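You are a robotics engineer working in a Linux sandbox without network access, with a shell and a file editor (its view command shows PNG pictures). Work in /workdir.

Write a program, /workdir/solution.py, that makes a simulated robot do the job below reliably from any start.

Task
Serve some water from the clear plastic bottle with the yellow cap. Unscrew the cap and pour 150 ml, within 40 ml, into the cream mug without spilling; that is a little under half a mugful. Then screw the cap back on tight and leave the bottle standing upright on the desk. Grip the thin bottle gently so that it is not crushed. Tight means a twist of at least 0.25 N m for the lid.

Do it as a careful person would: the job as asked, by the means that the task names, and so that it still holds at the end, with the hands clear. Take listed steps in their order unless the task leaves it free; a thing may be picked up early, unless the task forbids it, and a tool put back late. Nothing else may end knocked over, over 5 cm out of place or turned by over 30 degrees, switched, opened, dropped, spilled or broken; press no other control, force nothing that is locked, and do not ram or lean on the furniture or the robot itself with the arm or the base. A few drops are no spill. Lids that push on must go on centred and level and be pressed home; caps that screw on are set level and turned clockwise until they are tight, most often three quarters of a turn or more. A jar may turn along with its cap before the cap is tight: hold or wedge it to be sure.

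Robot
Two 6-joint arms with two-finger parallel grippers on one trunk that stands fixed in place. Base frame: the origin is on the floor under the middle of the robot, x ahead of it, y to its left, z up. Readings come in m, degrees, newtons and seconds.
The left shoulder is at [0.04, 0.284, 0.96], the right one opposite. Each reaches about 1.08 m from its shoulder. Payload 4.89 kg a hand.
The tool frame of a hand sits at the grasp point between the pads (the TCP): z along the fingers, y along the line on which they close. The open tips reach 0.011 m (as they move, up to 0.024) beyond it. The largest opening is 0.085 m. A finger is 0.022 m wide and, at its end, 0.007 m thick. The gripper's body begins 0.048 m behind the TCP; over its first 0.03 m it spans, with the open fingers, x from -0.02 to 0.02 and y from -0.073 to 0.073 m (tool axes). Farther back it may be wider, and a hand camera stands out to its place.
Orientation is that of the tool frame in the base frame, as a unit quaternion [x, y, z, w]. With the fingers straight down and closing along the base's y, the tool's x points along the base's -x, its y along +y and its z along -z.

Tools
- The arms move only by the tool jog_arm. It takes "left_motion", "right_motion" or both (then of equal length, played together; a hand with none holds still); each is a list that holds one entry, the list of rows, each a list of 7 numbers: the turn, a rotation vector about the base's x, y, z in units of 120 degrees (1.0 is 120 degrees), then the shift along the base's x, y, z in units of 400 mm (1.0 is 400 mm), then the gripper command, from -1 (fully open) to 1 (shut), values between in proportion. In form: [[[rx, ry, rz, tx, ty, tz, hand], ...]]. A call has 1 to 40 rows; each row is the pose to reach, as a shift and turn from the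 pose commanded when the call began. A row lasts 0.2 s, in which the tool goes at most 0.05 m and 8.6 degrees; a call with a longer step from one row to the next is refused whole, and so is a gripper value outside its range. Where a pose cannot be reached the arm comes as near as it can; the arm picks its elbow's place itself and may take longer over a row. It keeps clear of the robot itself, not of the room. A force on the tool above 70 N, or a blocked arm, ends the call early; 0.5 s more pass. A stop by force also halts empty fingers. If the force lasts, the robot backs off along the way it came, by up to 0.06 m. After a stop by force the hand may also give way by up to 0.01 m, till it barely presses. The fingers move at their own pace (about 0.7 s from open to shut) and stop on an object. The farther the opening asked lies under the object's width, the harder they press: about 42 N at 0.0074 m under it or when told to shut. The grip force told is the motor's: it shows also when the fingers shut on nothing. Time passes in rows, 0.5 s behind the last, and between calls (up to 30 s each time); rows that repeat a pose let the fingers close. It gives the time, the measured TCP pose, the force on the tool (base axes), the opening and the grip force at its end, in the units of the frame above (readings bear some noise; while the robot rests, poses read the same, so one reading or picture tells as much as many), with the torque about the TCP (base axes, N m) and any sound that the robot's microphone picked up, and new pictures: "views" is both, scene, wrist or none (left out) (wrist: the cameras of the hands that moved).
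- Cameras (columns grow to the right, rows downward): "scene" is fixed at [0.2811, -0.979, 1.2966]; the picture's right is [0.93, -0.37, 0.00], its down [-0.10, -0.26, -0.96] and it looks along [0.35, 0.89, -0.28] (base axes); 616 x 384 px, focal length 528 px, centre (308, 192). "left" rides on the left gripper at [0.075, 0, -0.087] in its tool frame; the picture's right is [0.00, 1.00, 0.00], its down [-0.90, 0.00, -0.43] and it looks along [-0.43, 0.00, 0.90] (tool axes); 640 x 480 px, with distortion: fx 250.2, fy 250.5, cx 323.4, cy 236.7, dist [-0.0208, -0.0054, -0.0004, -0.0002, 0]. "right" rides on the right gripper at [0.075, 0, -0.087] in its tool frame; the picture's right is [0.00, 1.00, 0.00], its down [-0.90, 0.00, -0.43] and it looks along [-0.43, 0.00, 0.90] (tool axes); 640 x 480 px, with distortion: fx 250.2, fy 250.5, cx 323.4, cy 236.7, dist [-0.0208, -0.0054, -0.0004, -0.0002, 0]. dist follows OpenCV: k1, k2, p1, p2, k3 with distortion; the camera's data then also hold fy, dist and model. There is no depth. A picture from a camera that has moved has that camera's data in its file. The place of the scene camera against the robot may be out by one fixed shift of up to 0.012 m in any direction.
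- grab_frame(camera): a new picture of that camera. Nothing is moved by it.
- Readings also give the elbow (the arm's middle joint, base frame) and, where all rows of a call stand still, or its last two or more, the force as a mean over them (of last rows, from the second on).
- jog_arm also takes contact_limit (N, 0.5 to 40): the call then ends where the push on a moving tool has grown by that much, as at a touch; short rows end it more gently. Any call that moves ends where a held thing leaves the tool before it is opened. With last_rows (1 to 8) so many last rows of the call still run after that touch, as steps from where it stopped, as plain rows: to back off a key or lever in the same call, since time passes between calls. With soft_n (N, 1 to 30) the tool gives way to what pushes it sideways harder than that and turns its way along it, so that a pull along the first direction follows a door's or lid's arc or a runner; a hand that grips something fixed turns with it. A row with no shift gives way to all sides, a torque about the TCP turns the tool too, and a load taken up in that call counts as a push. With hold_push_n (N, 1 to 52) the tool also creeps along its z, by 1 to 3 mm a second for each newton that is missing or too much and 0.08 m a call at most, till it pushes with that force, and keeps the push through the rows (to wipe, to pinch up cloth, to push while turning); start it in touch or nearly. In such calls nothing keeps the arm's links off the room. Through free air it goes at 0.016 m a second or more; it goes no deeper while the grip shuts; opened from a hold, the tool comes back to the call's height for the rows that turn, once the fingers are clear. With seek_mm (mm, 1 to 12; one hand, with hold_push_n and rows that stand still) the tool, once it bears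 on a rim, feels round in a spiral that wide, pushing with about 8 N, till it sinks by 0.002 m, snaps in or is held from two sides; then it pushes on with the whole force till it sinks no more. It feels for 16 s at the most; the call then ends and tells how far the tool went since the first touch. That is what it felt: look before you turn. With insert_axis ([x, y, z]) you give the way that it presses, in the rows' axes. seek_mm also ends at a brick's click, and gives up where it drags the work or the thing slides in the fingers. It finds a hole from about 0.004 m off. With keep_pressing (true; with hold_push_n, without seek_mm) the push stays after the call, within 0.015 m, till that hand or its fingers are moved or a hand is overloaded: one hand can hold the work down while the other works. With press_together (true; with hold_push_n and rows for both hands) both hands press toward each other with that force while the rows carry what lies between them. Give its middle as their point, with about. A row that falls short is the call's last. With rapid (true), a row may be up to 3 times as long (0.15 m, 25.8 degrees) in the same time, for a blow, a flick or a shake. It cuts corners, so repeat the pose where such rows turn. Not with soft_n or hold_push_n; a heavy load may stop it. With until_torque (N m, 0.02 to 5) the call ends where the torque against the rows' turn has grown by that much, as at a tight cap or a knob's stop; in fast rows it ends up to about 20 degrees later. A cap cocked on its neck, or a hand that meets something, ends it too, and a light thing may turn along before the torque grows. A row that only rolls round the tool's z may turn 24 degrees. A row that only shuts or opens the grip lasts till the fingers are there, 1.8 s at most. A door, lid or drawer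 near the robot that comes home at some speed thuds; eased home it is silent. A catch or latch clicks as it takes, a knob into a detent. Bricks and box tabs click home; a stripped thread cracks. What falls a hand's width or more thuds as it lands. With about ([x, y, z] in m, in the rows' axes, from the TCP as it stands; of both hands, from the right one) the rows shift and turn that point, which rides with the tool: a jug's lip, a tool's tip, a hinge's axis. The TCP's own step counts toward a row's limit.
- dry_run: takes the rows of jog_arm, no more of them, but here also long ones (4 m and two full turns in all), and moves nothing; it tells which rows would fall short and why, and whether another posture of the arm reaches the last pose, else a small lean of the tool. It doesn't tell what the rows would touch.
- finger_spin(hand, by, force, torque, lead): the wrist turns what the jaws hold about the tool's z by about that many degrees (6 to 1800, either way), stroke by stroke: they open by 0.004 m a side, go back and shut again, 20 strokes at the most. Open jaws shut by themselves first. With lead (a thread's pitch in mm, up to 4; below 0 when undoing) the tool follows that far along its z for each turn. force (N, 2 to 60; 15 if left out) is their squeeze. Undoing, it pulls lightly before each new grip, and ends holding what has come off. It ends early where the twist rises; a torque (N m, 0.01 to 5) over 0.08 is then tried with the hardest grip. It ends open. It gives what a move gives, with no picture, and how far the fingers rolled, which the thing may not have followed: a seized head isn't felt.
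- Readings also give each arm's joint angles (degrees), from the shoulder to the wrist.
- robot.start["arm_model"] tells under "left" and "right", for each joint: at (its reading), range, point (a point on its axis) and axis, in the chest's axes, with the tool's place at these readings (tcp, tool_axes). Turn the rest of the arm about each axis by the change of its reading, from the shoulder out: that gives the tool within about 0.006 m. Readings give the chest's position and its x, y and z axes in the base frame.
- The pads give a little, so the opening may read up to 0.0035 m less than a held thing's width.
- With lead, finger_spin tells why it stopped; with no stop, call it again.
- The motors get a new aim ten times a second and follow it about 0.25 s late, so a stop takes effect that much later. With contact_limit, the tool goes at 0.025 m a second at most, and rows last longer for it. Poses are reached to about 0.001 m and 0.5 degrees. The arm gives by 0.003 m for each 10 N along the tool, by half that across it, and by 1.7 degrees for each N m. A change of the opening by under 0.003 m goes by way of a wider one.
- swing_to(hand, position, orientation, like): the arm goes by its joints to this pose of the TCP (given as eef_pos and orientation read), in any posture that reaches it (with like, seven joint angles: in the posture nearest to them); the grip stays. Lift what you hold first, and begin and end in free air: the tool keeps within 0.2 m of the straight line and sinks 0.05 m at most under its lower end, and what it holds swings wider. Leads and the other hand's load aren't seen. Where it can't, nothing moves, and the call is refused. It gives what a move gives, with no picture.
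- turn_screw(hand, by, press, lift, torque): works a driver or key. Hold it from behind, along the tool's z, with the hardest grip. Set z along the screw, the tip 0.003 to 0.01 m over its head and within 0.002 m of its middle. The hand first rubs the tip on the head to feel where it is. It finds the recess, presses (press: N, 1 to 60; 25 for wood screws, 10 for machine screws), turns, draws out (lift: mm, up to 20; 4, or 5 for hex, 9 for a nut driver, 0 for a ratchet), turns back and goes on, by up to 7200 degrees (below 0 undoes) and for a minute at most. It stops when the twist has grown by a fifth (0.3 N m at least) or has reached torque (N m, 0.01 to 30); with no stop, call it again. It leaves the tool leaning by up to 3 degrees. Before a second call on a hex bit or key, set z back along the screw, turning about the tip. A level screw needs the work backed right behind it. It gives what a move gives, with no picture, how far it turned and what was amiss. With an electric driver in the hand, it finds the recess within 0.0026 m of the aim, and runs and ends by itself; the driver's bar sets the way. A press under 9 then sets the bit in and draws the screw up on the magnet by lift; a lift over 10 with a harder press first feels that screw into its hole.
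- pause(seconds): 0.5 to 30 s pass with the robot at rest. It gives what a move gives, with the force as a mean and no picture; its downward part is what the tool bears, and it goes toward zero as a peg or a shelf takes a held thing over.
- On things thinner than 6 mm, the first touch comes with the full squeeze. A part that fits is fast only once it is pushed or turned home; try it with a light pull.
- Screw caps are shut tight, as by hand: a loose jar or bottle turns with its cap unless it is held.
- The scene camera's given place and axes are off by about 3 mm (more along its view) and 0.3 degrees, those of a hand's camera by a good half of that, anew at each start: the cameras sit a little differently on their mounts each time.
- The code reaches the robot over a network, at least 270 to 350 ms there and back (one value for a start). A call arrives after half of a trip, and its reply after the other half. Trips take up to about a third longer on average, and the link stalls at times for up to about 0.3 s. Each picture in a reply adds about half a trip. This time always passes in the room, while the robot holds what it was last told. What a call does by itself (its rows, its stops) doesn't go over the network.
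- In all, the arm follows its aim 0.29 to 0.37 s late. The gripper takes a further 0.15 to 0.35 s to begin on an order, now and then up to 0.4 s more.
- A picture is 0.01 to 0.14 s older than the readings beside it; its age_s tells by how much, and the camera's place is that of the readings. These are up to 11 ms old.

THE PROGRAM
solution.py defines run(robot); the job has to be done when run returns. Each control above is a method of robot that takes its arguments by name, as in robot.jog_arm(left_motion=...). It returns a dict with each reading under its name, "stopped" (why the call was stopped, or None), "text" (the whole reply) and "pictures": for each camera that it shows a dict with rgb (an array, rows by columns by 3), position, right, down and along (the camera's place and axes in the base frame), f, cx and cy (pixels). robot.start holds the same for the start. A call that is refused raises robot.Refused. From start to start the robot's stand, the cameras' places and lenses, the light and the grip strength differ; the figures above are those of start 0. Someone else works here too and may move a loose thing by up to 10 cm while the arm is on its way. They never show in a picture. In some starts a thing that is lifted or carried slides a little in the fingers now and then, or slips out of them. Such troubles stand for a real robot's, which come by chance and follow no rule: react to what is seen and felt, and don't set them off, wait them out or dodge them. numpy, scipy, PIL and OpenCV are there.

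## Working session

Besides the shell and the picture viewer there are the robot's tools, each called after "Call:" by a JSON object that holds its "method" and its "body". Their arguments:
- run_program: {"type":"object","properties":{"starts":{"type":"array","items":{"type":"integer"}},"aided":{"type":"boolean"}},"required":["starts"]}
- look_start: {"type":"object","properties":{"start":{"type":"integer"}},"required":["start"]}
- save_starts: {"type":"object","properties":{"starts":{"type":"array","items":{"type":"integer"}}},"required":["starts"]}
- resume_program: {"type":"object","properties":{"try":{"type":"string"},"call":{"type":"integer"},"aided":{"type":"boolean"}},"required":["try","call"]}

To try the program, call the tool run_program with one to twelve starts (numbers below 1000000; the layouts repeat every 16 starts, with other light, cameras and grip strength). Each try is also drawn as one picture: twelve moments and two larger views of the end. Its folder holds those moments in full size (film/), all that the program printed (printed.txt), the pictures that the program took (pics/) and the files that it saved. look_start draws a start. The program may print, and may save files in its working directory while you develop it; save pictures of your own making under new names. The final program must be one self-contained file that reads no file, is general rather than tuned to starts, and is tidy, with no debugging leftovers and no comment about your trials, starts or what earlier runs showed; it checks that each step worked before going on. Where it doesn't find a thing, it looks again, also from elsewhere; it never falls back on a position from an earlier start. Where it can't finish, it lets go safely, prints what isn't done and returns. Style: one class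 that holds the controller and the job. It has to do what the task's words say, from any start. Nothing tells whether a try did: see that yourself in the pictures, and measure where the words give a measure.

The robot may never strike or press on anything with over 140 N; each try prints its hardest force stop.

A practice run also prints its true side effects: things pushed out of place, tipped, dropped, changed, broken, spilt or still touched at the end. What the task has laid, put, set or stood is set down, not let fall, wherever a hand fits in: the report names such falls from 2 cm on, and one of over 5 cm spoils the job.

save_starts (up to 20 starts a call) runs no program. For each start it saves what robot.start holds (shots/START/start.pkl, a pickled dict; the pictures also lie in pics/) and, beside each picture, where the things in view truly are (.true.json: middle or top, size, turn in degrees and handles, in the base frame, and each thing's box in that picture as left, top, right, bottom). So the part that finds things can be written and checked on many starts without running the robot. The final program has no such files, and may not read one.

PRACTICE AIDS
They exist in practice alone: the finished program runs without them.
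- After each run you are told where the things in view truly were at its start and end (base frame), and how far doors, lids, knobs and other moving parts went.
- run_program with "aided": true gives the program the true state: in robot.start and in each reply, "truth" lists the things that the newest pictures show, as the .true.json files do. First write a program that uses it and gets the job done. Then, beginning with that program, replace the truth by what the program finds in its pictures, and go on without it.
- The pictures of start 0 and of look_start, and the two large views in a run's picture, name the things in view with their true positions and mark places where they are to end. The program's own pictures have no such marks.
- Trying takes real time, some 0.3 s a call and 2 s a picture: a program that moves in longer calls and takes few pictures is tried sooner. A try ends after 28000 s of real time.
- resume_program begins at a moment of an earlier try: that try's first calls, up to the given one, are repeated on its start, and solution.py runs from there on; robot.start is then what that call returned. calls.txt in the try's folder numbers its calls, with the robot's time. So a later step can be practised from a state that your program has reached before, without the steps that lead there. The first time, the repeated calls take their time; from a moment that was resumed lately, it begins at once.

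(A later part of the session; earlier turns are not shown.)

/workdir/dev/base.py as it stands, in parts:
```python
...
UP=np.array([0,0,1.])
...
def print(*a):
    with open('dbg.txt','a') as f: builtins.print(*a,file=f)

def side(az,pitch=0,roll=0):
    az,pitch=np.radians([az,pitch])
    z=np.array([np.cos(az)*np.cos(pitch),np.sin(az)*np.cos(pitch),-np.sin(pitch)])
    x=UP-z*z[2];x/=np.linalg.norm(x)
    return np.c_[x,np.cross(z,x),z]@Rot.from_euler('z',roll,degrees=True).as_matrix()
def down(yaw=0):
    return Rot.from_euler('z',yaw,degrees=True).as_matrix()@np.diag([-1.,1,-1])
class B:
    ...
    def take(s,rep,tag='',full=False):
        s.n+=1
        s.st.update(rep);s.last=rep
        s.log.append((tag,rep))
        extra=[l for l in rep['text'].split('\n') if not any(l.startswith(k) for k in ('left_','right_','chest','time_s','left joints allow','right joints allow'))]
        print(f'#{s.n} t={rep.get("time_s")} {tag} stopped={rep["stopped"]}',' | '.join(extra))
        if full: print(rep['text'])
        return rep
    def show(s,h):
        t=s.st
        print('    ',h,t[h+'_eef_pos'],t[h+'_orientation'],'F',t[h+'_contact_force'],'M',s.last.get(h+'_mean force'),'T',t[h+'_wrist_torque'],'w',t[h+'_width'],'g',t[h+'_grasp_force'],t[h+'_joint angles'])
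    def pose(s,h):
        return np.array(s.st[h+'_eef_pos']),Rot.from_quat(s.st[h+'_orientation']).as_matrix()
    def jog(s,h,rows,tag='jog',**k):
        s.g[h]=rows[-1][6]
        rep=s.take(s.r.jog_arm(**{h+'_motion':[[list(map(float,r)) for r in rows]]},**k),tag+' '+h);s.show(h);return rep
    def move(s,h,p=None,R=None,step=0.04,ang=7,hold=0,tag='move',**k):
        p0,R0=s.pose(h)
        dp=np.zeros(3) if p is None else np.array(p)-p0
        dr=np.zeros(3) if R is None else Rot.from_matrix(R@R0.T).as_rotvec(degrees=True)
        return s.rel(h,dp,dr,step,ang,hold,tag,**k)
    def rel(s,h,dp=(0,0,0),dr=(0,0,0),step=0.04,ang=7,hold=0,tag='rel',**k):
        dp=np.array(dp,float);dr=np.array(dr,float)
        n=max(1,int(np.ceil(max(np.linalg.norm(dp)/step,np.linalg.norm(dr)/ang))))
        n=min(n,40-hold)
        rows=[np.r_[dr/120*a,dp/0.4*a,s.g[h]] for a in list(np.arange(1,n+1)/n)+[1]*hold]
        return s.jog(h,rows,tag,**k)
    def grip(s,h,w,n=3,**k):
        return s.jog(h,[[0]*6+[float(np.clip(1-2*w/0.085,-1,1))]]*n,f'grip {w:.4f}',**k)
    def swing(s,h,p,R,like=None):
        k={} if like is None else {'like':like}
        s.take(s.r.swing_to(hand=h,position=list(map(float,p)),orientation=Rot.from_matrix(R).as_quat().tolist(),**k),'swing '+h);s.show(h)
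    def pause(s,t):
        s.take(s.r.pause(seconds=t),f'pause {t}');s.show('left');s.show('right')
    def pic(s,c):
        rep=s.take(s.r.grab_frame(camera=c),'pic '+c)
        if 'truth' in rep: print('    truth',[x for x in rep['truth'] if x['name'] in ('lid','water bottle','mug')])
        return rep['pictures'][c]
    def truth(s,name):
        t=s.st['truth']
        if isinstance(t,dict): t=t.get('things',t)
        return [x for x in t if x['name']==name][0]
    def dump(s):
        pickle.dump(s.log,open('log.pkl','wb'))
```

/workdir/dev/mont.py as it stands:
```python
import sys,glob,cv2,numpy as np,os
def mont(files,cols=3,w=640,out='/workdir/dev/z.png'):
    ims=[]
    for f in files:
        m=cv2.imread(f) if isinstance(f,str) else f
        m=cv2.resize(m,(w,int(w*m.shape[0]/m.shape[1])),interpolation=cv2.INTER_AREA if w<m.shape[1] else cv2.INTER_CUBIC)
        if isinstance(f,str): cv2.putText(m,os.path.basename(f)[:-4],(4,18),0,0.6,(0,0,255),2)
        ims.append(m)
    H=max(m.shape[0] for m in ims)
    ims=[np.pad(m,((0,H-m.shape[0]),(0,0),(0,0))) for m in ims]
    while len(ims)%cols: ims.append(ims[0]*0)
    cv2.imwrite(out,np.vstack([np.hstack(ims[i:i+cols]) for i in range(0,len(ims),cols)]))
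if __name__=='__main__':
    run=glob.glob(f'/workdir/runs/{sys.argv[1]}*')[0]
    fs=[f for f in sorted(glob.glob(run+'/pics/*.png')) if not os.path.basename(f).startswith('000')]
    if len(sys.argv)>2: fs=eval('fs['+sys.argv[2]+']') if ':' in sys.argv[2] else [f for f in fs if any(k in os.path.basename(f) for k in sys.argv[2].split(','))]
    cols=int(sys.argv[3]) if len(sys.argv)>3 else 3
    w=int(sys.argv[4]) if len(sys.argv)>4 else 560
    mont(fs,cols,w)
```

View /workdir/dev/z.png

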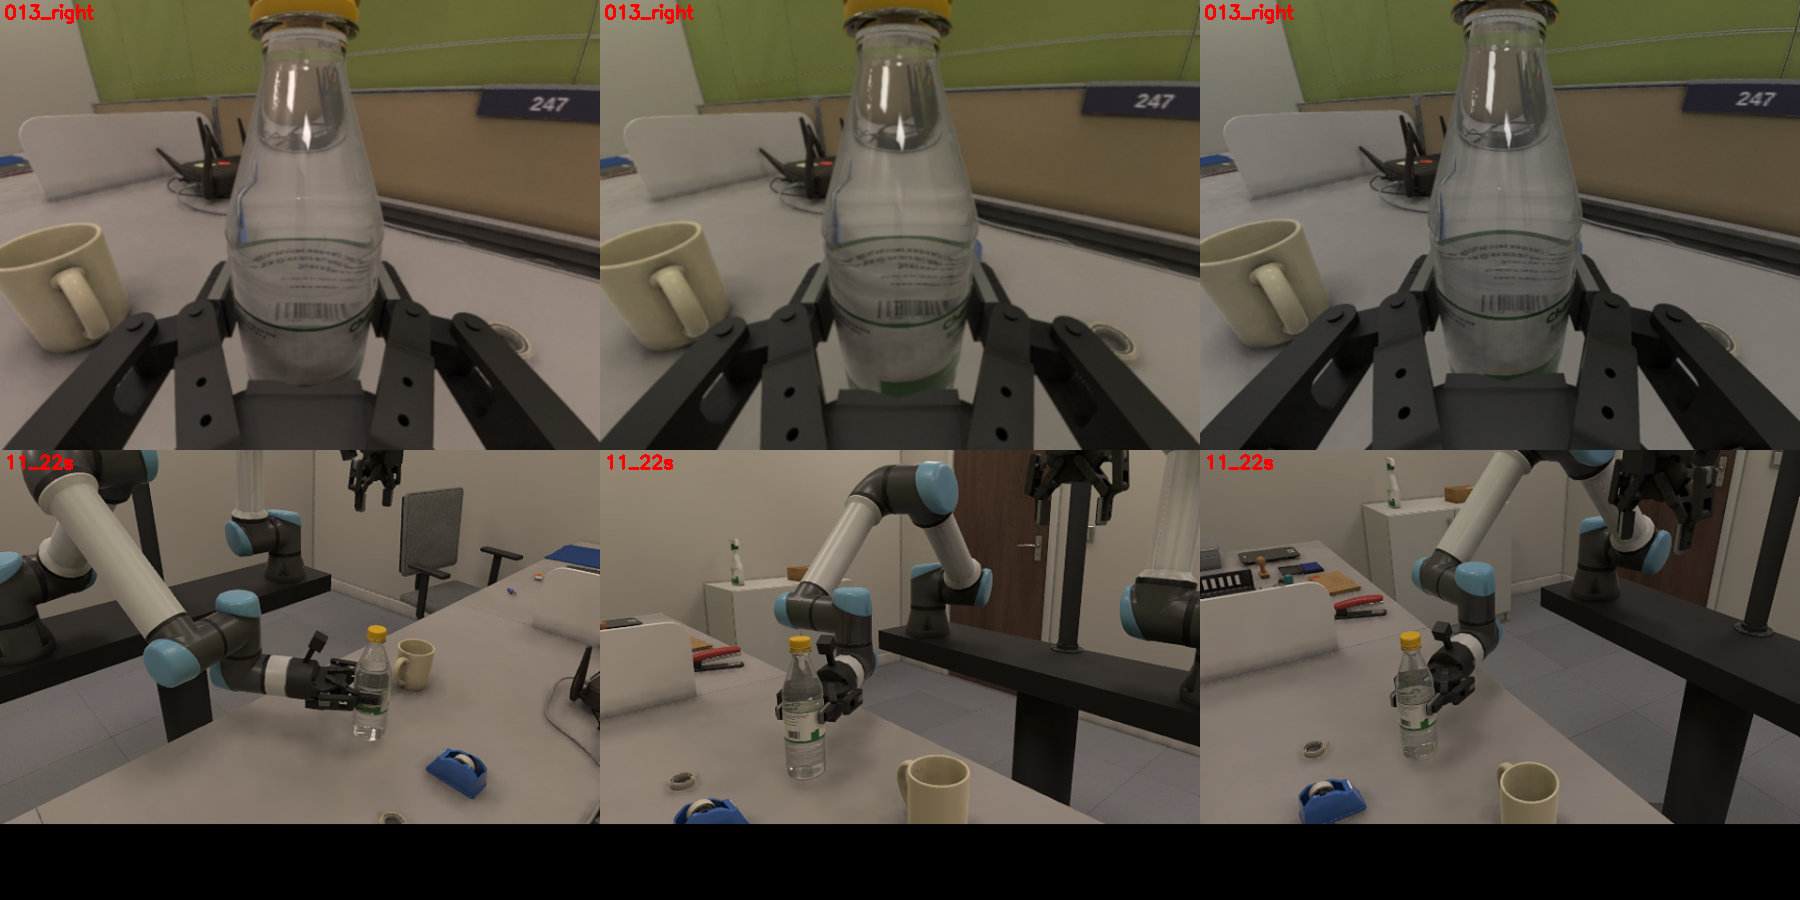

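```bash
cd /workdir; cat > dev/e4.py <<'E'
def tr(s):
    s.take(s.r.grab_frame(camera='left'))
    print('      T',[(x['name'],x['centre'],x['yaw'],x['tilt']) for x in s.st['truth'] if x['name'] in ('lid','water bottle')])
def run(robot):
    s=B(robot)
    b=np.array(s.truth('water bottle')['centre']);b[2]=0.75
    R=side(35);z=R[:,2]
    s.swing('right',b-0.15*z+UP*0.25,R,[10,30,0,110,50,-70,0])
    s.move('right',b-0.12*z+UP*0.11,R)
    s.move('right',b+UP*0.11,R,step=0.02)
    s.grip('right',0.068)
    s.grip('right',0.0585)
    s.rel('right',[0,0,0.02],step=0.005)
    w=np.array([0.68,0.03,0.75])
    s.move('right',w+UP*0.13,step=0.02)
    s.rel('right',[0,0,-0.03],step=0.003,contact_limit=5)
    s.grip('right',0.068)
    s.grip('right',0.0585)
    s.move('left',w+[0,0,0.32],down(-90))
    s.move('left',w+[0,0,0.32],down(-180))
    s.pic('left')
    c=np.array(s.truth('lid')['centre'])
    s.grip('left',0.045)
    s.move('left',c+[0,0,0.012],down(-180),step=0.01)
    s.pic('right')
    s.grip('left',0)
    s.pic('right');tr(s)
    for i in range(6):
        s.rel('left',[0,0,0],[0,0,3],hold=2);s.show('right')
    tr(s)
    for i in range(4):
        s.rel('left',[0,0,0],[0,0,10],hold=2);s.show('right')
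    tr(s)
    for i in range(6):
        s.rel('left',[0,0,0.003*45/360],[0,0,45],hold=2);s.show('right');tr(s)
    s.pic('right')
    s.grip('left',0.045)
    tr(s)
    s.rel('left',[0,0,0],[0,0,-160]);s.rel('left',[0,0,0],[0,0,-160])
    s.grip('left',0)
    for i in range(6):
        s.rel('left',[0,0,0.003*45/360+0.0003],[0,0,45],hold=2);s.show('right');tr(s)
    s.rel('left',[0,0,0.03],step=0.002,contact_limit=6);tr(s)
    s.pic('right');s.pic('scene')
    s.dump()
E
cat dev/base.py dev/e4.py > solution.py
```

```text
(no output)
```

Call:
{"method": "run_program", "body": {"starts": [1], "aided": true}}

```text
start 1: the program ran to its end; ended at 121 s after 65 calls; force stops 0; side effects: bottle is still touched; bottle/cap is still touched; picture: runs/005_start1/film.png
truly, at the start (base frame, m): water bottle middle [0.8, 0.0, 0.856], turned 0.0 degrees; mug middle [0.74, 0.212, 0.797], turned -90.0 degrees; lid middle [0.8, 0.0, 0.96], turned 0.0 degrees
truly, at the end (base frame, m): water bottle middle [0.68, 0.031, 0.857], turned -5.0 degrees; mug middle [0.74, 0.212, 0.797], turned -90.0 degrees; lid middle [0.68, 0.03, 1.001], turned -131.0 degrees; tape dispenser middle [0.962, 0.037, 0.776], turned -90.0 degrees; empty tape core middle [0.972, 0.033, 0.787], turned 100.0 degrees; tape spindle middle [0.972, 0.037, 0.787], turned 90.0 degrees; tape end middle [0.927, -0.121, 0.756], slid to 0.0 (shut 0.0, open 0.09); clear tape roll middle [0.951, -0.122, 0.756], turned -90.0 degrees
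truly, parts that move: cable flap turns from 0 (shut) to 100 (open) degrees: 27 at the start, 27 to 27 on the way, 27 at the end; tape end slides from 0 (shut) to 90 (open) mm: 0 at the start, 0 to 0 on the way, 0 at the end
```

```bash
cd /workdir; grep -v -e truth -e 'pic ' runs/005_start1/dbg.txt | sed -e 's/stopped=None//' -e 's/\] \[[-0-9., ]*\] F \[[-0-9., ]*\]/]/' | awk '/^#/{printf "\n%s %s %s ",$1,$3,$4; next}{gsub(/  +/," "); sub(/\[[-0-9.]+, [-0-9.]+, 0.0, [-0-9.]+, [-0-9.]+, [-0-9.]+, /,"j6 ");printf "%s |",$0}' | tail -n +8 | cut -c1-330; python3 dev/mont.py 005 right 4 480
```

```text
#7 move right  right [0.6808, 0.0306, 0.8803] M None T [0.0, 0.01, 0.01] w 0.0612 g 12.8 j6 -0.1] |
#8 rel right  right [0.6802, 0.0307, 0.863] M None T [0.02, -0.02, 0.04] w 0.0608 g 12.7 j6 0.0] |
#9 grip 0.0680  right [0.6802, 0.0307, 0.863] M [-0.05, 0.12, -1.1] T [-0.03, -0.01, 0.03] w 0.068 g 0.1 j6 -0.1] |
#10 grip 0.0585  right [0.6801, 0.0307, 0.863] M [0.05, 0.0, 0.05] T [-0.02, 0.04, -0.02] w 0.0607 g 14.3 j6 0.0] |
#11 move left  left [0.6803, 0.03, 1.0698] M None T [0.01, -0.01, -0.03] w 0.0852 g 0.0 j6 -68.3] |
#12 move left  left [0.6798, 0.0301, 1.0698] M None T [-0.01, 0.02, -0.01] w 0.0852 g 0.1 j6 -158.2] |
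#14 grip 0.0450  left [0.6796, 0.03, 1.0699] M [-0.05, -0.02, 0.07] T [-0.01, 0.01, 0.02] w 0.0452 g 0.1 j6 -158.6] |
#15 move left  left [0.6794, 0.0302, 0.9719] M None T [0.07, 0.0, 0.0] w 0.0452 g 0.0 j6 -158.1] |
#17 grip 0.0000  left [0.6795, 0.0304, 0.972] M [-0.11, 0.58, 0.28] T [0.06, -0.01, 0.0] w 0.0313 g 49.9 j6 -158.1] |
#19 taken   T [('water bottle', [0.68, 0.03, 0.856], -5.0, 0), ('lid', [0.68, 0.03, 0.96], -5.0, 0)] |
#20 rel left  left [0.6796, 0.0302, 0.972] M [-0.87, 1.23, 0.22] T [0.02, 0.01, -0.4] w 0.0313 g 49.6 j6 -155.7] | right [0.6802, 0.0305, 0.863] M [0.38, -0.91, 0.1] T [0.04, 0.03, 0.43] w 0.0607 g 14.0 j6 0.0] |
#21 rel left  left [0.6796, 0.0303, 0.9721] M [-0.29, 0.66, -0.13] T [0.02, -0.05, -0.49] w 0.0313 g 49.9 j6 -152.9] | right [0.6801, 0.0305, 0.863] M [0.21, -1.64, -0.13] T [-0.03, -0.01, 0.45] w 0.0607 g 13.9 j6 0.0] |
#22 rel left  left [0.6795, 0.0301, 0.9722] M [-0.73, 0.11, 0.28] T [-0.21, 0.04, -0.41] w 0.0313 g 49.9 j6 -150.0] | right [0.6803, 0.0306, 0.8631] M [0.78, -1.28, 0.26] T [-0.05, 0.09, 0.39] w 0.0607 g 14.3 j6 0.0] |
#23 rel left  left [0.6798, 0.0299, 0.9723] M [-0.78, 0.31, 0.16] T [-0.24, -0.17, -0.39] w 0.0313 g 49.6 j6 -147.1] | right [0.6804, 0.0305, 0.8631] M [1.6, -1.15, 0.01] T [0.0, 0.11, 0.35] w 0.0607 g 14.0 j6 0.1] |
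#24 rel left  left [0.6799, 0.0294, 0.9724] M [-1.23, -0.24, 0.28] T [-0.4, -0.07, -0.29] w 0.0313 g 49.8 j6 -143.8] | right [0.6803, 0.0305, 0.8631] M [1.22, -1.58, 0.63] T [0.17, 0.08, 0.32] w 0.0607 g 13.9 j6 0.2] |
#25 rel left  left [0.6803, 0.0296, 0.9724] M [-1.17, -0.29, 0.05] T [-0.33, -0.11, -0.25] w 0.0313 g 49.5 j6 -140.6] | right [0.6806, 0.0307, 0.8631] M [2.08, -0.99, 0.37] T [0.09, 0.08, 0.22] w 0.0607 g 13.9 j6 0.2] |
#26 taken   T [('water bottle', [0.681, 0.03, 0.857], -4.0, 0), ('lid', [0.681, 0.03, 0.96], 12.0, 1)] |
#27 rel left  left [0.6803, 0.0295, 0.9725] M [-1.09, 0.24, 0.1] T [-0.27, -0.06, -0.03] w 0.0313 g 49.8 j6 -130.3] | right [0.6806, 0.0307, 0.8631] M [1.85, -0.86, 0.97] T [0.07, 0.13, 0.09] w 0.0607 g 14.4 j6 0.2] |
#28 rel left  left [0.6802, 0.0297, 0.9726] M [-1.11, 0.2, 2.5] T [-0.14, -0.12, -0.03] w 0.0313 g 48.9 j6 -120.1] | right [0.6805, 0.0309, 0.8631] M [1.52, 0.58, 0.26] T [0.08, 0.08, 0.03] w 0.0607 g 14.2 j6 0.1] |
#29 rel left  left [0.6802, 0.0296, 0.9727] M [-0.44, -0.01, 2.52] T [-0.15, -0.21, -0.03] w 0.0313 g 49.6 j6 -110.4] | right [0.6805, 0.0309, 0.8631] M [1.51, 0.33, 0.52] T [0.01, 0.06, 0.07] w 0.0607 g 13.6 j6 0.1] |
#30 rel left  left [0.6803, 0.0296, 0.9728] M [-0.04, 0.71, 2.72] T [-0.14, -0.22, -0.03] w 0.0313 g 49.8 j6 -100.2] | right [0.6805, 0.031, 0.8631] M [0.9, -0.58, 0.21] T [0.05, 0.06, 0.06] w 0.0607 g 13.9 j6 0.1] |
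#31 taken   T [('water bottle', [0.68, 0.031, 0.857], -4.0, 0), ('lid', [0.681, 0.03, 0.961], 52.0, 0)] |
#32 rel left  left [0.6806, 0.03, 0.9734] M [0.58, 0.23, 3.13] T [0.1, -0.19, 0.01] w 0.0313 g 49.6 j6 -55.0] | right [0.6804, 0.0312, 0.8631] M [0.24, 0.63, -0.25] T [0.05, -0.03, 0.04] w 0.0607 g 13.8 j6 0.0] |
#33 taken   T [('water bottle', [0.68, 0.031, 0.857], -4.0, 0), ('lid', [0.681, 0.031, 0.961], 97.0, 0)] |
#34 rel left  left [0.6804, 0.0301, 0.9739] M [1.69, 1.22, 3.14] T [0.17, -0.13, -0.03] w 0.0313 g 49.9 j6 -9.9] | right [0.68, 0.0311, 0.863] M [-0.29, -0.25, -0.14] T [-0.02, -0.04, 0.06] w 0.0607 g 13.8 j6 -0.1] |
#35 taken   T [('water bottle', [0.68, 0.031, 0.857], -4.0, 0), ('lid', [0.68, 0.031, 0.962], 142.0, 0)] |
#36 rel left  left [0.6805, 0.0304, 0.9743] M [0.81, 2.38, 3.12] T [0.21, -0.09, -0.05] w 0.0313 g 49.2 j6 35.0] | right [0.68, 0.0308, 0.8631] M [-0.56, -1.57, -0.31] T [0.03, 0.02, 0.02] w 0.0607 g 13.4 j6 0.0] |
#37 taken   T [('water bottle', [0.68, 0.031, 0.857], -4.0, 0), ('lid', [0.68, 0.03, 0.962], -173.0, 0)] |
#38 rel left  left [0.6797, 0.0308, 0.9748] M [0.43, 2.58, 3.47] T [0.11, 0.19, -0.01] w 0.0313 g 49.9 j6 79.9] | right [0.6797, 0.0307, 0.8631] M [-0.9, -1.98, -0.07] T [0.07, -0.06, 0.01] w 0.0607 g 14.1 j6 0.0] |
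#39 taken   T [('water bottle', [0.68, 0.03, 0.857], -4.0, 0), ('lid', [0.679, 0.03, 0.963], -128.0, 0)] |
#40 rel left  left [0.6798, 0.0303, 0.9752] M [-0.4, 2.26, 2.98] T [0.04, 0.05, 0.03] w 0.0313 g 49.4 j6 125.3] | right [0.68, 0.0306, 0.8631] M [0.75, -2.26, -0.06] T [0.01, 0.0, 0.04] w 0.0607 g 14.0 j6 0.1] |
#41 taken   T [('water bottle', [0.68, 0.03, 0.857], -4.0, 0), ('lid', [0.68, 0.03, 0.963], -82.0, 0)] |
#42 rel left  left [0.68, 0.0305, 0.9752] M [-1.09, 1.13, 0.58] T [0.04, 0.02, 0.01] w 0.0313 g 49.4 j6 169.9] | right [0.6803, 0.0309, 0.863] M [1.03, -1.85, -0.12] T [-0.01, 0.02, -0.01] w 0.0607 g 13.8 j6 0.0] |
#43 taken   T [('water bottle', [0.68, 0.031, 0.857], -5.0, 0), ('lid', [0.681, 0.03, 0.963], -38.0, 1)] |
#45 grip 0.0450  left [0.6808, 0.0298, 0.9754] M [-0.31, 0.43, 0.13] T [0.0, -0.02, 0.02] w 0.045 g 0.1 j6 169.9] |
#46 taken   T [('water bottle', [0.68, 0.031, 0.856], -5.0, 0), ('lid', [0.68, 0.03, 0.963], -38.0, 0)] |
#47 rel left  left [0.68, 0.0297, 0.975] M None T [0.03, -0.01, -0.02] w 0.045 g 0.0 j6 10.0] |
#48 rel left  left [0.6798, 0.0303, 0.9745] M None T [0.01, 0.02, 0.01] w 0.045 g 0.1 j6 -150.1] |
#49 grip 0.0000  left [0.6798, 0.0303, 0.9747] M [-0.1, 0.3, 0.18] T [0.0, 0.0, -0.01] w 0.0314 g 49.9 j6 -150.0] |
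#50 rel left  left [0.6801, 0.0303, 0.9747] M [-0.02, -0.16, 0.25] T [-0.02, 0.02, -0.01] w 0.0314 g 49.4 j6 -105.3] | right [0.6801, 0.0311, 0.863] M [0.3, 0.04, 0.14] T [-0.04, 0.01, 0.02] w 0.0607 g 13.0 j6 -0.1] |
#51 taken   T [('water bottle', [0.68, 0.031, 0.856], -5.0, 0), ('lid', [0.68, 0.03, 0.963], 6.0, 0)] |
#52 rel left  left [0.6803, 0.0304, 0.9756] M [-0.17, 0.12, -0.39] T [-0.01, 0.01, 0.01] w 0.0314 g 49.9 j6 -60.2] | right [0.6801, 0.0311, 0.863] M [0.02, -0.15, -0.03] T [-0.03, 0.02, 0.0] w 0.0607 g 13.8 j6 -0.1] |
#53 taken   T [('water bottle', [0.68, 0.031, 0.856], -5.0, 0), ('lid', [0.68, 0.031, 0.964], 51.0, 1)] |
#54 rel left  left [0.6805, 0.0293, 0.9767] M [-0.18, 0.38, -0.02] T [-0.02, 0.02, 0.04] w 0.0314 g 49.5 j6 -15.1] | right [0.6802, 0.0308, 0.863] M [0.33, -1.54, 0.16] T [-0.01, -0.04, -0.01] w 0.0607 g 13.3 j6 -0.1] |
#55 taken   T [('water bottle', [0.68, 0.031, 0.857], -5.0, 0), ('lid', [0.68, 0.03, 0.965], 96.0, 1)] |
#56 rel left  left [0.6804, 0.0297, 0.9775] M [0.06, -0.19, -0.27] T [-0.01, -0.03, -0.03] w 0.0314 g 50.0 j6 29.9] | right [0.6803, 0.0312, 0.863] M [0.66, -0.12, -0.21] T [-0.07, 0.03, 0.03] w 0.0607 g 13.9 j6 -0.2] |
#57 taken   T [('water bottle', [0.68, 0.031, 0.857], -4.0, 0), ('lid', [0.68, 0.03, 0.966], 141.0, 1)] |
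#58 rel left  left [0.6806, 0.0296, 0.9776] M [-0.11, 0.03, -0.07] T [0.01, 0.01, -0.04] w 0.031 g 49.6 j6 74.9] | right [0.6803, 0.0312, 0.863] M [0.51, 0.02, 0.1] T [-0.11, 0.01, 0.0] w 0.0607 g 13.6 j6 -0.2] |
#59 taken   T [('water bottle', [0.68, 0.031, 0.857], -4.0, 0), ('lid', [0.68, 0.03, 0.97], -176.0, 1)] |
#60 rel left  left [0.6805, 0.0296, 0.9783] M [-0.21, -0.06, -0.18] T [-0.02, 0.03, 0.02] w 0.031 g 49.7 j6 120.1] | right [0.6803, 0.0312, 0.863] M [0.82, 0.0, -0.07] T [-0.09, 0.0, 0.01] w 0.0607 g 13.3 j6 -0.2] |
#61 taken   T [('water bottle', [0.68, 0.031, 0.857], -5.0, 0), ('lid', [0.681, 0.029, 0.971], -131.0, 1)] |
#62 rel left  left [0.6799, 0.0303, 1.0088] M None T [-0.04, 0.03, 0.0] w 0.031 g 50.1 j6 120.0] |
#63 taken   T [('water bottle', [0.68, 0.031, 0.857], -5.0, 0), ('lid', [0.68, 0.03, 1.001], -131.0, 1)] |
```

View /workdir/dev/z.png

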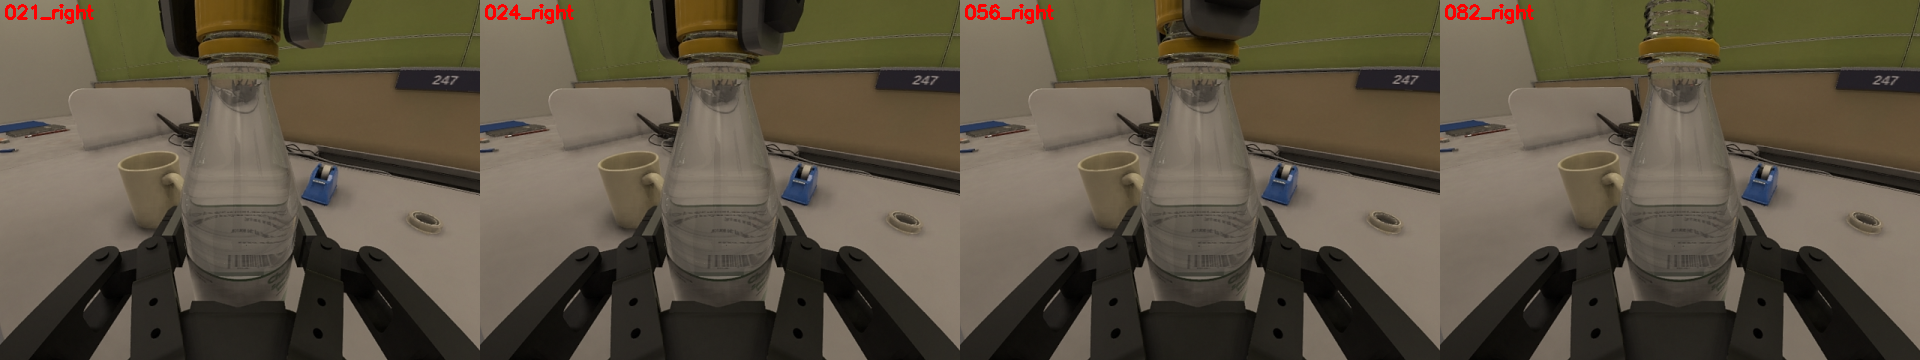

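```bash
cd /workdir; cat > dev/fmt.sh <<'E'
grep -v -e truth -e 'pic ' $1 | sed -e 's/stopped=None//' -e 's/\] \[[-0-9., ]*\] F \[[-0-9., ]*\]/]/' -e 's/M None//' | awk '/^#/{printf "\n%s ",substr($0,1,130); next}{gsub(/  +/," "); sub(/\[[-0-9.]+, [-0-9.]+, 0.0, [-0-9.]+, [-0-9.]+, [-0-9.]+, /,"j6 ");printf "%s |",$0}' | cut -c1-360
E
cat > dev/e5.py <<'E'
def tr(s):
    s.take(s.r.grab_frame(camera='left'),'pic ')
    print('      T',[(x['name'][:3],x['centre'],x['yaw'],x['tilt']) for x in s.st['truth'] if x['name'] in ('lid','water bottle')])
def run(robot):
    s=B(robot)
    s.g['left']=1;s.g['right']=1-2*0.0585/0.085
    s.pause(0.5)
    s.move('left',None,down(140))
    tr(s)
    s.move('left',[0.680,0.031,0.985]);tr(s)
    for i in range(8):
        s.rel('left',[0,0,-0.002],hold=3);tr(s)
        if s.last['left_mean force'][2]>8: break
    s.pic('right')
    for i in range(7):
        s.rel('left',[0,0,0],[0,0,-45],hold=2,hold_push_n=5,until_torque=0.3);tr(s)
    s.pic('right')
    s.dump()
E
cat dev/base.py dev/e5.py > solution.py
```

```text
(no output)
```

Call:
{"method": "resume_program", "body": {"try": "005_start1", "call": 62, "aided": true}}

```text
start 1: the program crashed; ended at 124 s after 7 calls; force stops 0; side effects: bottle is still touched; bottle/cap is still touched; picture: runs/006_start1/film.png
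truly, at the start (base frame, m): water bottle middle [0.8, 0.0, 0.856], turned 0.0 degrees; mug middle [0.74, 0.212, 0.797], turned -90.0 degrees; lid middle [0.8, 0.0, 0.96], turned 0.0 degrees
truly, at the end (base frame, m): water bottle middle [0.68, 0.031, 0.856], turned -5.0 degrees; mug middle [0.74, 0.212, 0.797], turned -90.0 degrees; lid middle [0.681, 0.031, 0.974], turned -89.0 degrees; tape dispenser middle [0.962, 0.037, 0.776], turned -90.0 degrees; empty tape core middle [0.972, 0.033, 0.787], turned 100.0 degrees; tape spindle middle [0.972, 0.037, 0.787], turned 90.0 degrees; tape end middle [0.927, -0.121, 0.756], slid to 0.0 (shut 0.0, open 0.09); clear tape roll middle [0.951, -0.122, 0.756], turned -90.0 degrees
truly, parts that move: cable flap turns from 0 (shut) to 100 (open) degrees: 27 at the start, 27 to 27 on the way, 27 at the end; tape end slides from 0 (shut) to 90 (open) mm: 0 at the start, 0 to 0 on the way, 0 at the end
Traceback (most recent call last):
  File "solution.py", line 76, in run
    if s.last['left_mean force'][2]>8: break
       ~~~~~~^^^^^^^^^^^^^^^^^^^
KeyError: 'left_mean force'
```

```bash
cd /workdir; bash dev/fmt.sh runs/006_start1/dbg.txt; echo; tail -5 runs/006_start1/calls.txt
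```

```text
#1 t=116.5 pause 0.5    left [0.6801, 0.0297, 1.0082] M [-0.03, -0.02, -0.02] T [-0.01, 0.01, -0.01] w 0.0309 g 49.7 j6 120.2] | right [0.6803, 0.0306, 0.863] M [-0.02, 0.05, 0.26] T [-0.06, 0.01, 0.03] w 0.0607 g 13.2 j6 -0.1] |
#2 t=118.8 move left    left [0.6799, 0.0301, 1.0092] T [0.02, -0.02, 0.01] w 0.0309 g 50.0 j6 161.3] | T [('wat', [0.68, 0.031, 0.856], -5.0, 0), ('lid', [0.68, 0.03, 1.001], -89.0, 1)] |
#4 t=120.7 move left    left [0.6807, 0.0309, 0.9844] T [0.02, 0.0, -0.02] w 0.0309 g 50.3 j6 161.2] | T [('wat', [0.68, 0.031, 0.856], -5.0, 0), ('lid', [0.681, 0.031, 0.976], -89.0, 1)] |
#6 t=123.0 rel left    left [0.6804, 0.0311, 0.9821] M [-0.1, -0.14, -0.18] T [0.02, -0.01, -0.01] w 0.0309 g 49.2 j6 161.1] | T [('wat', [0.68, 0.031, 0.856], -5.0, 0), ('lid', [0.681, 0.031, 0.974], -89.0, 1)] |

65 119.2 s grab_frame
66 120.7 s jog_arm
67 121.1 s grab_frame
68 123.0 s jog_arm
69 123.4 s grab_frame
```

```bash
cd /workdir; sed -i "s/s.last\['left_mean force'\]/s.st['left_mean force']/" dev/e5.py; cat dev/base.py dev/e5.py > solution.py
```

```text
(no output)
```

Call:
{"method": "resume_program", "body": {"try": "005_start1", "call": 62, "aided": true}}

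```text
start 1: the program ran to its end; ended at 164 s after 37 calls; force stops 0; side effects: bottle is still touched; bottle/cap is still touched; picture: runs/007_start1/film.png
truly, at the start (base frame, m): water bottle middle [0.8, 0.0, 0.856], turned 0.0 degrees; mug middle [0.74, 0.212, 0.797], turned -90.0 degrees; lid middle [0.8, 0.0, 0.96], turned 0.0 degrees
truly, at the end (base frame, m): water bottle middle [0.68, 0.031, 0.857], turned -9.0 degrees; mug middle [0.74, 0.212, 0.797], turned -90.0 degrees; lid middle [0.68, 0.031, 0.96], turned 1.0 degrees; tape dispenser middle [0.962, 0.037, 0.776], turned -90.0 degrees; empty tape core middle [0.972, 0.033, 0.787], turned 100.0 degrees; tape spindle middle [0.972, 0.037, 0.787], turned 90.0 degrees; tape end middle [0.927, -0.121, 0.756], slid to 0.0 (shut 0.0, open 0.09); clear tape roll middle [0.951, -0.122, 0.756], turned -90.0 degrees
truly, parts that move: tape end slides from 0 (shut) to 90 (open) mm: 0 at the start, 0 to 0 on the way, 0 at the end
```

```bash
cd /workdir; bash dev/fmt.sh $(ls -d runs/* | tail -1)/dbg.txt
```

```text
#1 t=116.5 pause 0.5    left [0.6801, 0.0297, 1.0082] M [-0.03, -0.02, -0.02] T [-0.01, 0.01, -0.01] w 0.0309 g 49.7 j6 120.2] | right [0.6803, 0.0306, 0.863] M [-0.02, 0.05, 0.26] T [-0.06, 0.01, 0.03] w 0.0607 g 13.2 j6 -0.1] |
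#2 t=118.8 move left    left [0.6799, 0.0301, 1.0092] T [0.02, -0.02, 0.01] w 0.0309 g 50.0 j6 161.3] | T [('wat', [0.68, 0.031, 0.856], -5.0, 0), ('lid', [0.68, 0.03, 1.001], -89.0, 1)] |
#4 t=120.6 move left    left [0.6804, 0.0312, 0.9849] T [0.02, -0.02, -0.02] w 0.0309 g 50.3 j6 161.1] | T [('wat', [0.68, 0.031, 0.856], -5.0, 0), ('lid', [0.681, 0.031, 0.977], -89.0, 1)] |
#6 t=123.0 rel left    left [0.6804, 0.0312, 0.9826] M [-0.1, -0.13, -0.18] T [0.02, -0.01, -0.01] w 0.0309 g 49.2 j6 161.1] | T [('wat', [0.68, 0.031, 0.856], -5.0, 0), ('lid', [0.681, 0.031, 0.975], -89.0, 1)] |
#8 t=125.4 rel left    left [0.6804, 0.0313, 0.9808] M [0.16, -0.02, -0.14] T [-0.03, 0.03, 0.0] w 0.0309 g 49.9 j6 161.1] | T [('wat', [0.68, 0.031, 0.856], -5.0, 0), ('lid', [0.681, 0.031, 0.973], -89.0, 1)] |
#10 t=127.7 rel left    left [0.6804, 0.0311, 0.9782] M [0.13, -0.23, -0.36] T [0.0, 0.02, -0.02] w 0.0309 g 50.1 j6 161.1] | T [('wat', [0.68, 0.031, 0.856], -5.0, 0), ('lid', [0.681, 0.031, 0.97], -89.0, 1)] |
#12 t=130.1 rel left    left [0.6804, 0.0312, 0.9763] M [-0.06, -0.14, 0.18] T [-0.01, -0.02, 0.05] w 0.0309 g 50.1 j6 161.1] | T [('wat', [0.68, 0.031, 0.856], -5.0, 0), ('lid', [0.681, 0.031, 0.968], -89.0, 1)] |
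#14 t=132.6 rel left    left [0.6806, 0.0313, 0.9739] M [-0.3, -0.08, -0.22] T [-0.01, 0.02, -0.01] w 0.0309 g 50.0 j6 161.1] | T [('wat', [0.68, 0.031, 0.856], -5.0, 0), ('lid', [0.681, 0.031, 0.966], -89.0, 1)] |
#16 t=135.0 rel left    left [0.6805, 0.0311, 0.973] M [-0.23, -0.01, -0.37] T [-0.01, 0.0, 0.01] w 0.0309 g 49.6 j6 161.1] | T [('wat', [0.68, 0.031, 0.856], -5.0, 0), ('lid', [0.681, 0.031, 0.965], -89.0, 1)] |
#18 t=137.3 rel left    left [0.6804, 0.031, 0.9711] M [0.13, -0.7, 0.38] T [-0.09, -0.08, 0.01] w 0.0309 g 50.2 j6 161.1] | T [('wat', [0.68, 0.031, 0.857], -5.0, 0), ('lid', [0.681, 0.031, 0.963], -89.0, 0)] |
#20 t=140.1 rel left    left [0.6804, 0.0309, 0.9711] M [-0.69, 0.08, 4.34] T [-0.02, -0.03, 0.02] w 0.0309 g 49.6 j6 161.2] | T [('wat', [0.68, 0.031, 0.857], -5.0, 0), ('lid', [0.681, 0.031, 0.963], -89.0, 0)] |
#23 t=144.2 rel left    left [0.6806, 0.0308, 0.9706] M [-0.65, 0.6, 4.83] T [-0.03, 0.0, 0.01] w 0.0309 g 49.6 j6 116.6] | T [('wat', [0.68, 0.03, 0.857], -5.0, 0), ('lid', [0.681, 0.03, 0.963], -134.0, 0)] |
#25 t=147.6 rel left    left [0.6808, 0.0306, 0.97] M [-0.46, -0.23, 5.32] T [-0.22, -0.16, 0.04] w 0.0309 g 49.9 j6 71.5] | T [('wat', [0.68, 0.03, 0.857], -5.0, 0), ('lid', [0.681, 0.03, 0.962], -179.0, 0)] |
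#27 t=150.9 rel left    left [0.6807, 0.0305, 0.9694] M [0.1, -0.14, 4.47] T [-0.16, -0.05, 0.02] w 0.0309 g 49.9 j6 26.5] | T [('wat', [0.68, 0.03, 0.857], -6.0, 0), ('lid', [0.68, 0.03, 0.962], 136.0, 0)] |
#29 t=154.3 rel left    left [0.6805, 0.0301, 0.9689] M [-0.2, -0.17, 5.2] T [-0.12, 0.25, 0.0] w 0.0309 g 49.8 j6 -18.5] | T [('wat', [0.68, 0.031, 0.856], -6.0, 0), ('lid', [0.68, 0.03, 0.961], 91.0, 0)] |
#31 t=157.8 rel left    left [0.6798, 0.0303, 0.9683] M [-0.58, -0.31, 4.87] T [0.08, 0.12, 0.02] w 0.0309 g 49.8 j6 -63.6] | T [('wat', [0.68, 0.031, 0.857], -6.0, 0), ('lid', [0.68, 0.031, 0.961], 46.0, 0)] |
#33 t=160.9 rel left stopped=stopped in row 7 (left hand): the torque grew by the amount asked; the commanded pose is now the meas  left [0.6795, 0.0304, 0.9679] T [-0.03, 0.0, -0.25] w 0.0309 g 50.1 j6 -104.5] | T [('wat', [0.68, 0.031, 0.856], -10.0, 0), ('lid', [0.68, 0.031, 0.96], 5.0, 0)] |
#35 t=162.9 rel left stopped=stopped in row 3 (left hand): the torque grew by the amount asked; the commanded pose is now the meas  left [0.6794, 0.0303, 0.9679] T [-0.01, 0.05, -0.34] w 0.0313 g 50.0 j6 -107.6] | T [('wat', [0.68, 0.031, 0.857], -9.0, 0), ('lid', [0.68, 0.031, 0.96], 1.0, 0)] |
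```

```bash
cd /workdir; cat > dev/prof.py <<'E'
import cv2,json,numpy as np
def proj(c,P):
    d=P-np.array(c['position']);q=np.stack([d@np.array(c[k]) for k in ('right','down','along')],-1)
    x,y=q[...,0]/q[...,2],q[...,1]/q[...,2];k1,k2,p1,p2,k3=c.get('dist',[0]*5);r=x*x+y*y;f=1+k1*r+k2*r*r
    return np.stack([c['cx']+c['f']*(x*f+2*p1*x*y+p2*(r+2*x*x)),c['cy']+c.get('fy',c['f'])*(y*f+p1*(r+2*y*y)+2*p2*x*y)],-1)
if __name__=='__main__':
    P='runs/002_start0/pics/005_right';im=cv2.imread(P+'.png');c=json.load(open(P+'.json'))
    b=np.array([0.8,0.05,0.75]);z=b-np.array(c['position']);z[2]=0;z/=np.linalg.norm(z);y=np.cross([0,0,1],z)
    H,R=np.meshgrid(np.arange(0.23,-0.02,-0.00025),np.arange(0.05,-0.05,-0.00025),indexing='ij')
    uv=proj(c,b+H[...,None]*[0,0,1]+R[...,None]*y).astype(np.float32)
    o=cv2.remap(im,uv[...,0],uv[...,1],cv2.INTER_CUBIC);o=np.clip(o*1.5,0,255).astype(np.uint8)
    for h in np.arange(0,0.23,0.01):
        v=int((0.23-h)/0.00025);cv2.line(o,(0,v),(30,v),(0,0,255));cv2.putText(o,f'{h*1000:.0f}',(30,v+4),0,0.4,(0,0,255))
    for r in (0.032,-0.032,0.016,-0.016):
        u=int((0.05-r)/0.00025);o[::6,u]=(255,0,0)
    P='runs/002_start0/pics/005_right'
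    b=np.array([0.74,0.262,0.75]);z=b-np.array(c['position']);z[2]=0;z/=np.linalg.norm(z);y=np.cross([0,0,1],z)
    H,R=np.meshgrid(np.arange(0.23,-0.02,-0.00025),np.arange(0.06,-0.08,-0.00025),indexing='ij')
    uv=proj(c,b+H[...,None]*[0,0,1]+R[...,None]*y).astype(np.float32)
    o2=cv2.remap(im,uv[...,0],uv[...,1],cv2.INTER_CUBIC)
    cv2.imwrite('dev/z.png',np.hstack([o,o2]))
E
python3 dev/prof.py
```

```text
(no output)
```

View /workdir/dev/z.png

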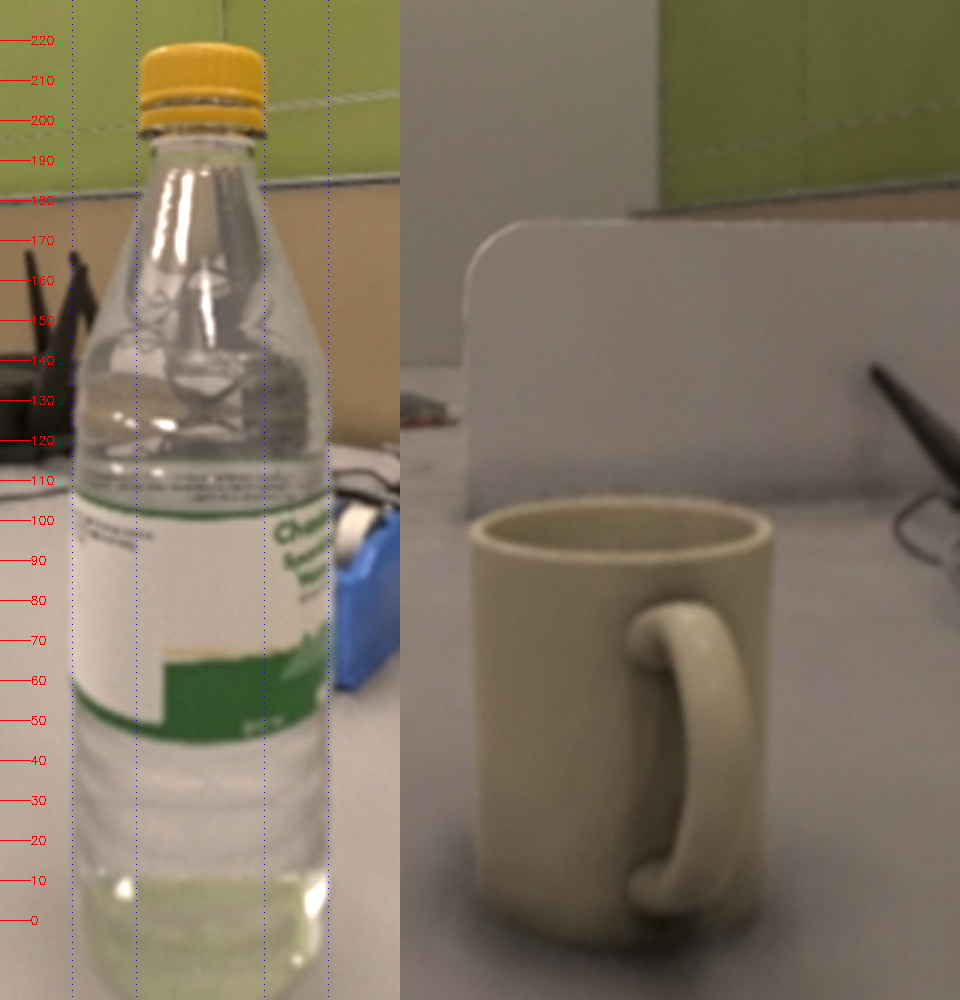

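```bash
cd /workdir; cat > dev/vol.py <<'E'
import numpy as np
H=[0,0.008,0.135,0.150,0.165,0.181,0.192,0.213];R=[0.026,0.032,0.032,0.028,0.022,0.016,0.0135,0.0135]
g=np.mgrid[-0.033:0.033:0.001,-0.033:0.033:0.001,0.002:0.213:0.001].reshape(3,-1)+0.0003
r=np.interp(g[2],H,R)-np.where(g[2]>0.19,0.0027,0.0004)
g=g[:,np.hypot(g[0],g[1])<r];print('cap ml',g.shape[1]/1000,[ (h,(g[2]<h).sum()/1000) for h in (0.16,0.17,0.18)])
hh=np.linspace(0,0.213,214);rr=np.interp(hh,H,R)
for t in range(30,96,3):
    s,c=np.sin(np.radians(t)),np.cos(np.radians(t))
    z=g[2]*c-g[0]*s;lip=0.213*c-0.0108*s
    # underside relative to lip
    ux=(hh-0.213)*s+(rr-0.0108)*c; uz=(hh-0.213)*c-(rr-0.0108)*s
    out=[-uz.min()]
    for d in (0.030,0.068): out.append(-uz[ux>-d].min())
    print(t,(z<lip).sum()/1000,'lip over desk>=%.3f  over rim>= %.3f  over handle >=%.3f'%tuple(out))
E
python3 dev/vol.py
```

```text
cap ml 517.35 [(0.16, np.float64(477.018)), (0.17, np.float64(491.859)), (0.18, np.float64(501.991))]
30 515.125 lip over desk>=0.192  over rim>= 0.094  over handle >=0.160
33 514.827 lip over desk>=0.187  over rim>= 0.085  over handle >=0.143
36 514.511 lip over desk>=0.181  over rim>= 0.077  over handle >=0.129
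39 514.201 lip over desk>=0.175  over rim>= 0.067  over handle >=0.117
42 513.832 lip over desk>=0.168  over rim>= 0.059  over handle >=0.107
45 513.545 lip over desk>=0.161  over rim>= 0.051  over handle >=0.098
48 512.896 lip over desk>=0.154  over rim>= 0.043  over handle >=0.089
51 512.182 lip over desk>=0.146  over rim>= 0.038  over handle >=0.082
54 511.191 lip over desk>=0.138  over rim>= 0.034  over handle >=0.075
57 509.625 lip over desk>=0.129  over rim>= 0.030  over handle >=0.069
60 506.747 lip over desk>=0.121  over rim>= 0.026  over handle >=0.063
63 501.484 lip over desk>=0.112  over rim>= 0.023  over handle >=0.058
66 493.338 lip over desk>=0.103  over rim>= 0.020  over handle >=0.053
69 481.84 lip over desk>=0.093  over rim>= 0.018  over handle >=0.048
72 465.282 lip over desk>=0.084  over rim>= 0.015  over handle >=0.044
75 441.049 lip over desk>=0.074  over rim>= 0.013  over handle >=0.039
78 403.528 lip over desk>=0.063  over rim>= 0.011  over handle >=0.035
81 346.19 lip over desk>=0.053  over rim>= 0.010  over handle >=0.030
84 278.649 lip over desk>=0.043  over rim>= 0.008  over handle >=0.026
87 208.44 lip over desk>=0.032  over rim>= 0.006  over handle >=0.022
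90 140.072 lip over desk>=0.021  over rim>= 0.005  over handle >=0.018
93 78.623 lip over desk>=0.017  over rim>= 0.003  over handle >=0.015
```

```bash
cd /workdir; cat > dev/e6.py <<'E'
def tr(s,cam='left'):
    s.take(s.r.grab_frame(camera=cam),'pic ')
    print('      T',[(x['name'][:3],x['centre'],x['yaw'],x['tilt'])+tuple(v for k,v in x.items() if k not in ('name','centre','yaw','tilt','size','foot_top_z','handles')) for x in s.st['truth'] if x['name'] in ('lid','water bottle','mug')])
def path(s,h,poses,hold=0,tag='path',**k):
    p0,R0=s.pose(h)
    rows=[np.r_[Rot.from_matrix(R@R0.T).as_rotvec(degrees=True)/120,(p-p0)/0.4,s.g[h]] for p,R in list(poses)+[poses[-1]]*hold]
    return s.jog(h,rows,tag,**k)
G=0.09
def pour_pose(m,az,t):
    R=side(az,0,-t)
    f=np.array([-np.sin(np.radians(az)),np.cos(np.radians(az)),0])
    if R[:,0]@f<0: R=side(az,0,t)
    h=np.interp(t,[0,30,45,60,66,72,82,90],[0.245,0.24,0.205,0.165,0.15,0.138,0.122,0.118])
    back=np.interp(t,[0,45,66],[0.125,0.05,0.014])
    lip=m+UP*h-f*back
    sn,cs=np.sin(np.radians(t)),np.cos(np.radians(t))
    return lip-R[:,0]*(0.213-G)-0.0108*(f*cs-UP*sn),R
def run(robot):
    s=B(robot);AZ=30
    b=np.array(s.truth('water bottle')['centre']);b[2]=0.75
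    R=side(AZ);z=R[:,2]
    s.swing('right',b-0.17*z+UP*0.25,R,[10,30,0,110,50,-70,0])
    s.move('right',b-0.15*z+UP*G,R);tr(s,'right')
    b=np.array(s.truth('water bottle')['centre']);b[2]=0.75
    s.move('right',b-0.08*z+UP*G,R);tr(s,'right')
    b=np.array(s.truth('water bottle')['centre']);b[2]=0.75
    s.move('right',b+UP*G,R,step=0.02);tr(s,'right')
    s.grip('right',0.068)
    s.grip('right',0.0585)
    s.rel('right',[0,0,0.02],step=0.005)
    w=np.array([0.68,b[1]-0.02,0.75])
    s.move('right',w+UP*(G+0.02),step=0.02);s.pause(3);tr(s,'right')
    s.rel('right',[0,0,-0.03],step=0.003,contact_limit=5)
    s.grip('right',0.068)
    s.grip('right',0.0585)
    s.move('left',w+[0,0,0.28],down(0));tr(s)
    s.move('left',w+[0,0,0.28],down(-80));tr(s)
    s.move('left',w+[0,0,0.28],down(-170));tr(s)
    c=np.array(s.truth('lid')['centre'])
    s.grip('left',0.045)
    s.move('left',c+[0,0,0.014],down(-170),step=0.01);tr(s)
    s.grip('left',0);tr(s)
    s.rel('left',[0,0,0],[0,0,30],ang=3)
    s.rel('left',[0,0,0.0033],[0,0,285],ang=12);tr(s)
    s.rel('left',[0,0,0.03],step=0.002,contact_limit=6);tr(s)
    m=np.array(s.truth('mug')['centre']);m[2]=0.75
    s.move('left',None,down(40))
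    s.move('left',m+[0.0,0.13,0.26],down(-60));tr(s)
    s.rel('right',[0,0,0.03],step=0.005);s.pause(4)
    m=np.array(s.truth('mug')['centre']);m[2]=0.75
    s.move('right',*pour_pose(m,AZ,0),step=0.015);tr(s)
    path(s,'right',[pour_pose(m,AZ,t) for t in np.linspace(2,62,31)]);s.pause(4);tr(s)
    W0=s.st['right_mean force'][2]
    t=62
    while t<90:
        dt=2 if t<76 else 1
        path(s,'right',[pour_pose(m,AZ,a) for a in np.linspace(t,t+dt,4)[1:]],hold=5,tag=f'tilt {t+dt}');t+=dt
        s.take(robot.pause(seconds=2),'pause');s.show('right')
        if t in (72,76,79,81): tr(s);s.pic('right');s.pic('scene')
        if s.st['right_mean force'][2]-W0>1.37: break
    s.take(robot.pause(seconds=2),'pause');s.show('right')
    path(s,'right',[pour_pose(m,AZ,a) for a in np.linspace(t,0,31)[1:]]);s.pause(4);tr(s)
    s.move('right',w+UP*(G+0.02),R,step=0.015)
    s.rel('right',[0,0,-0.03],step=0.003,contact_limit=5);tr(s)
    s.dump()
E
cat dev/base.py dev/e6.py > solution.py
```

```text
(no output)
```

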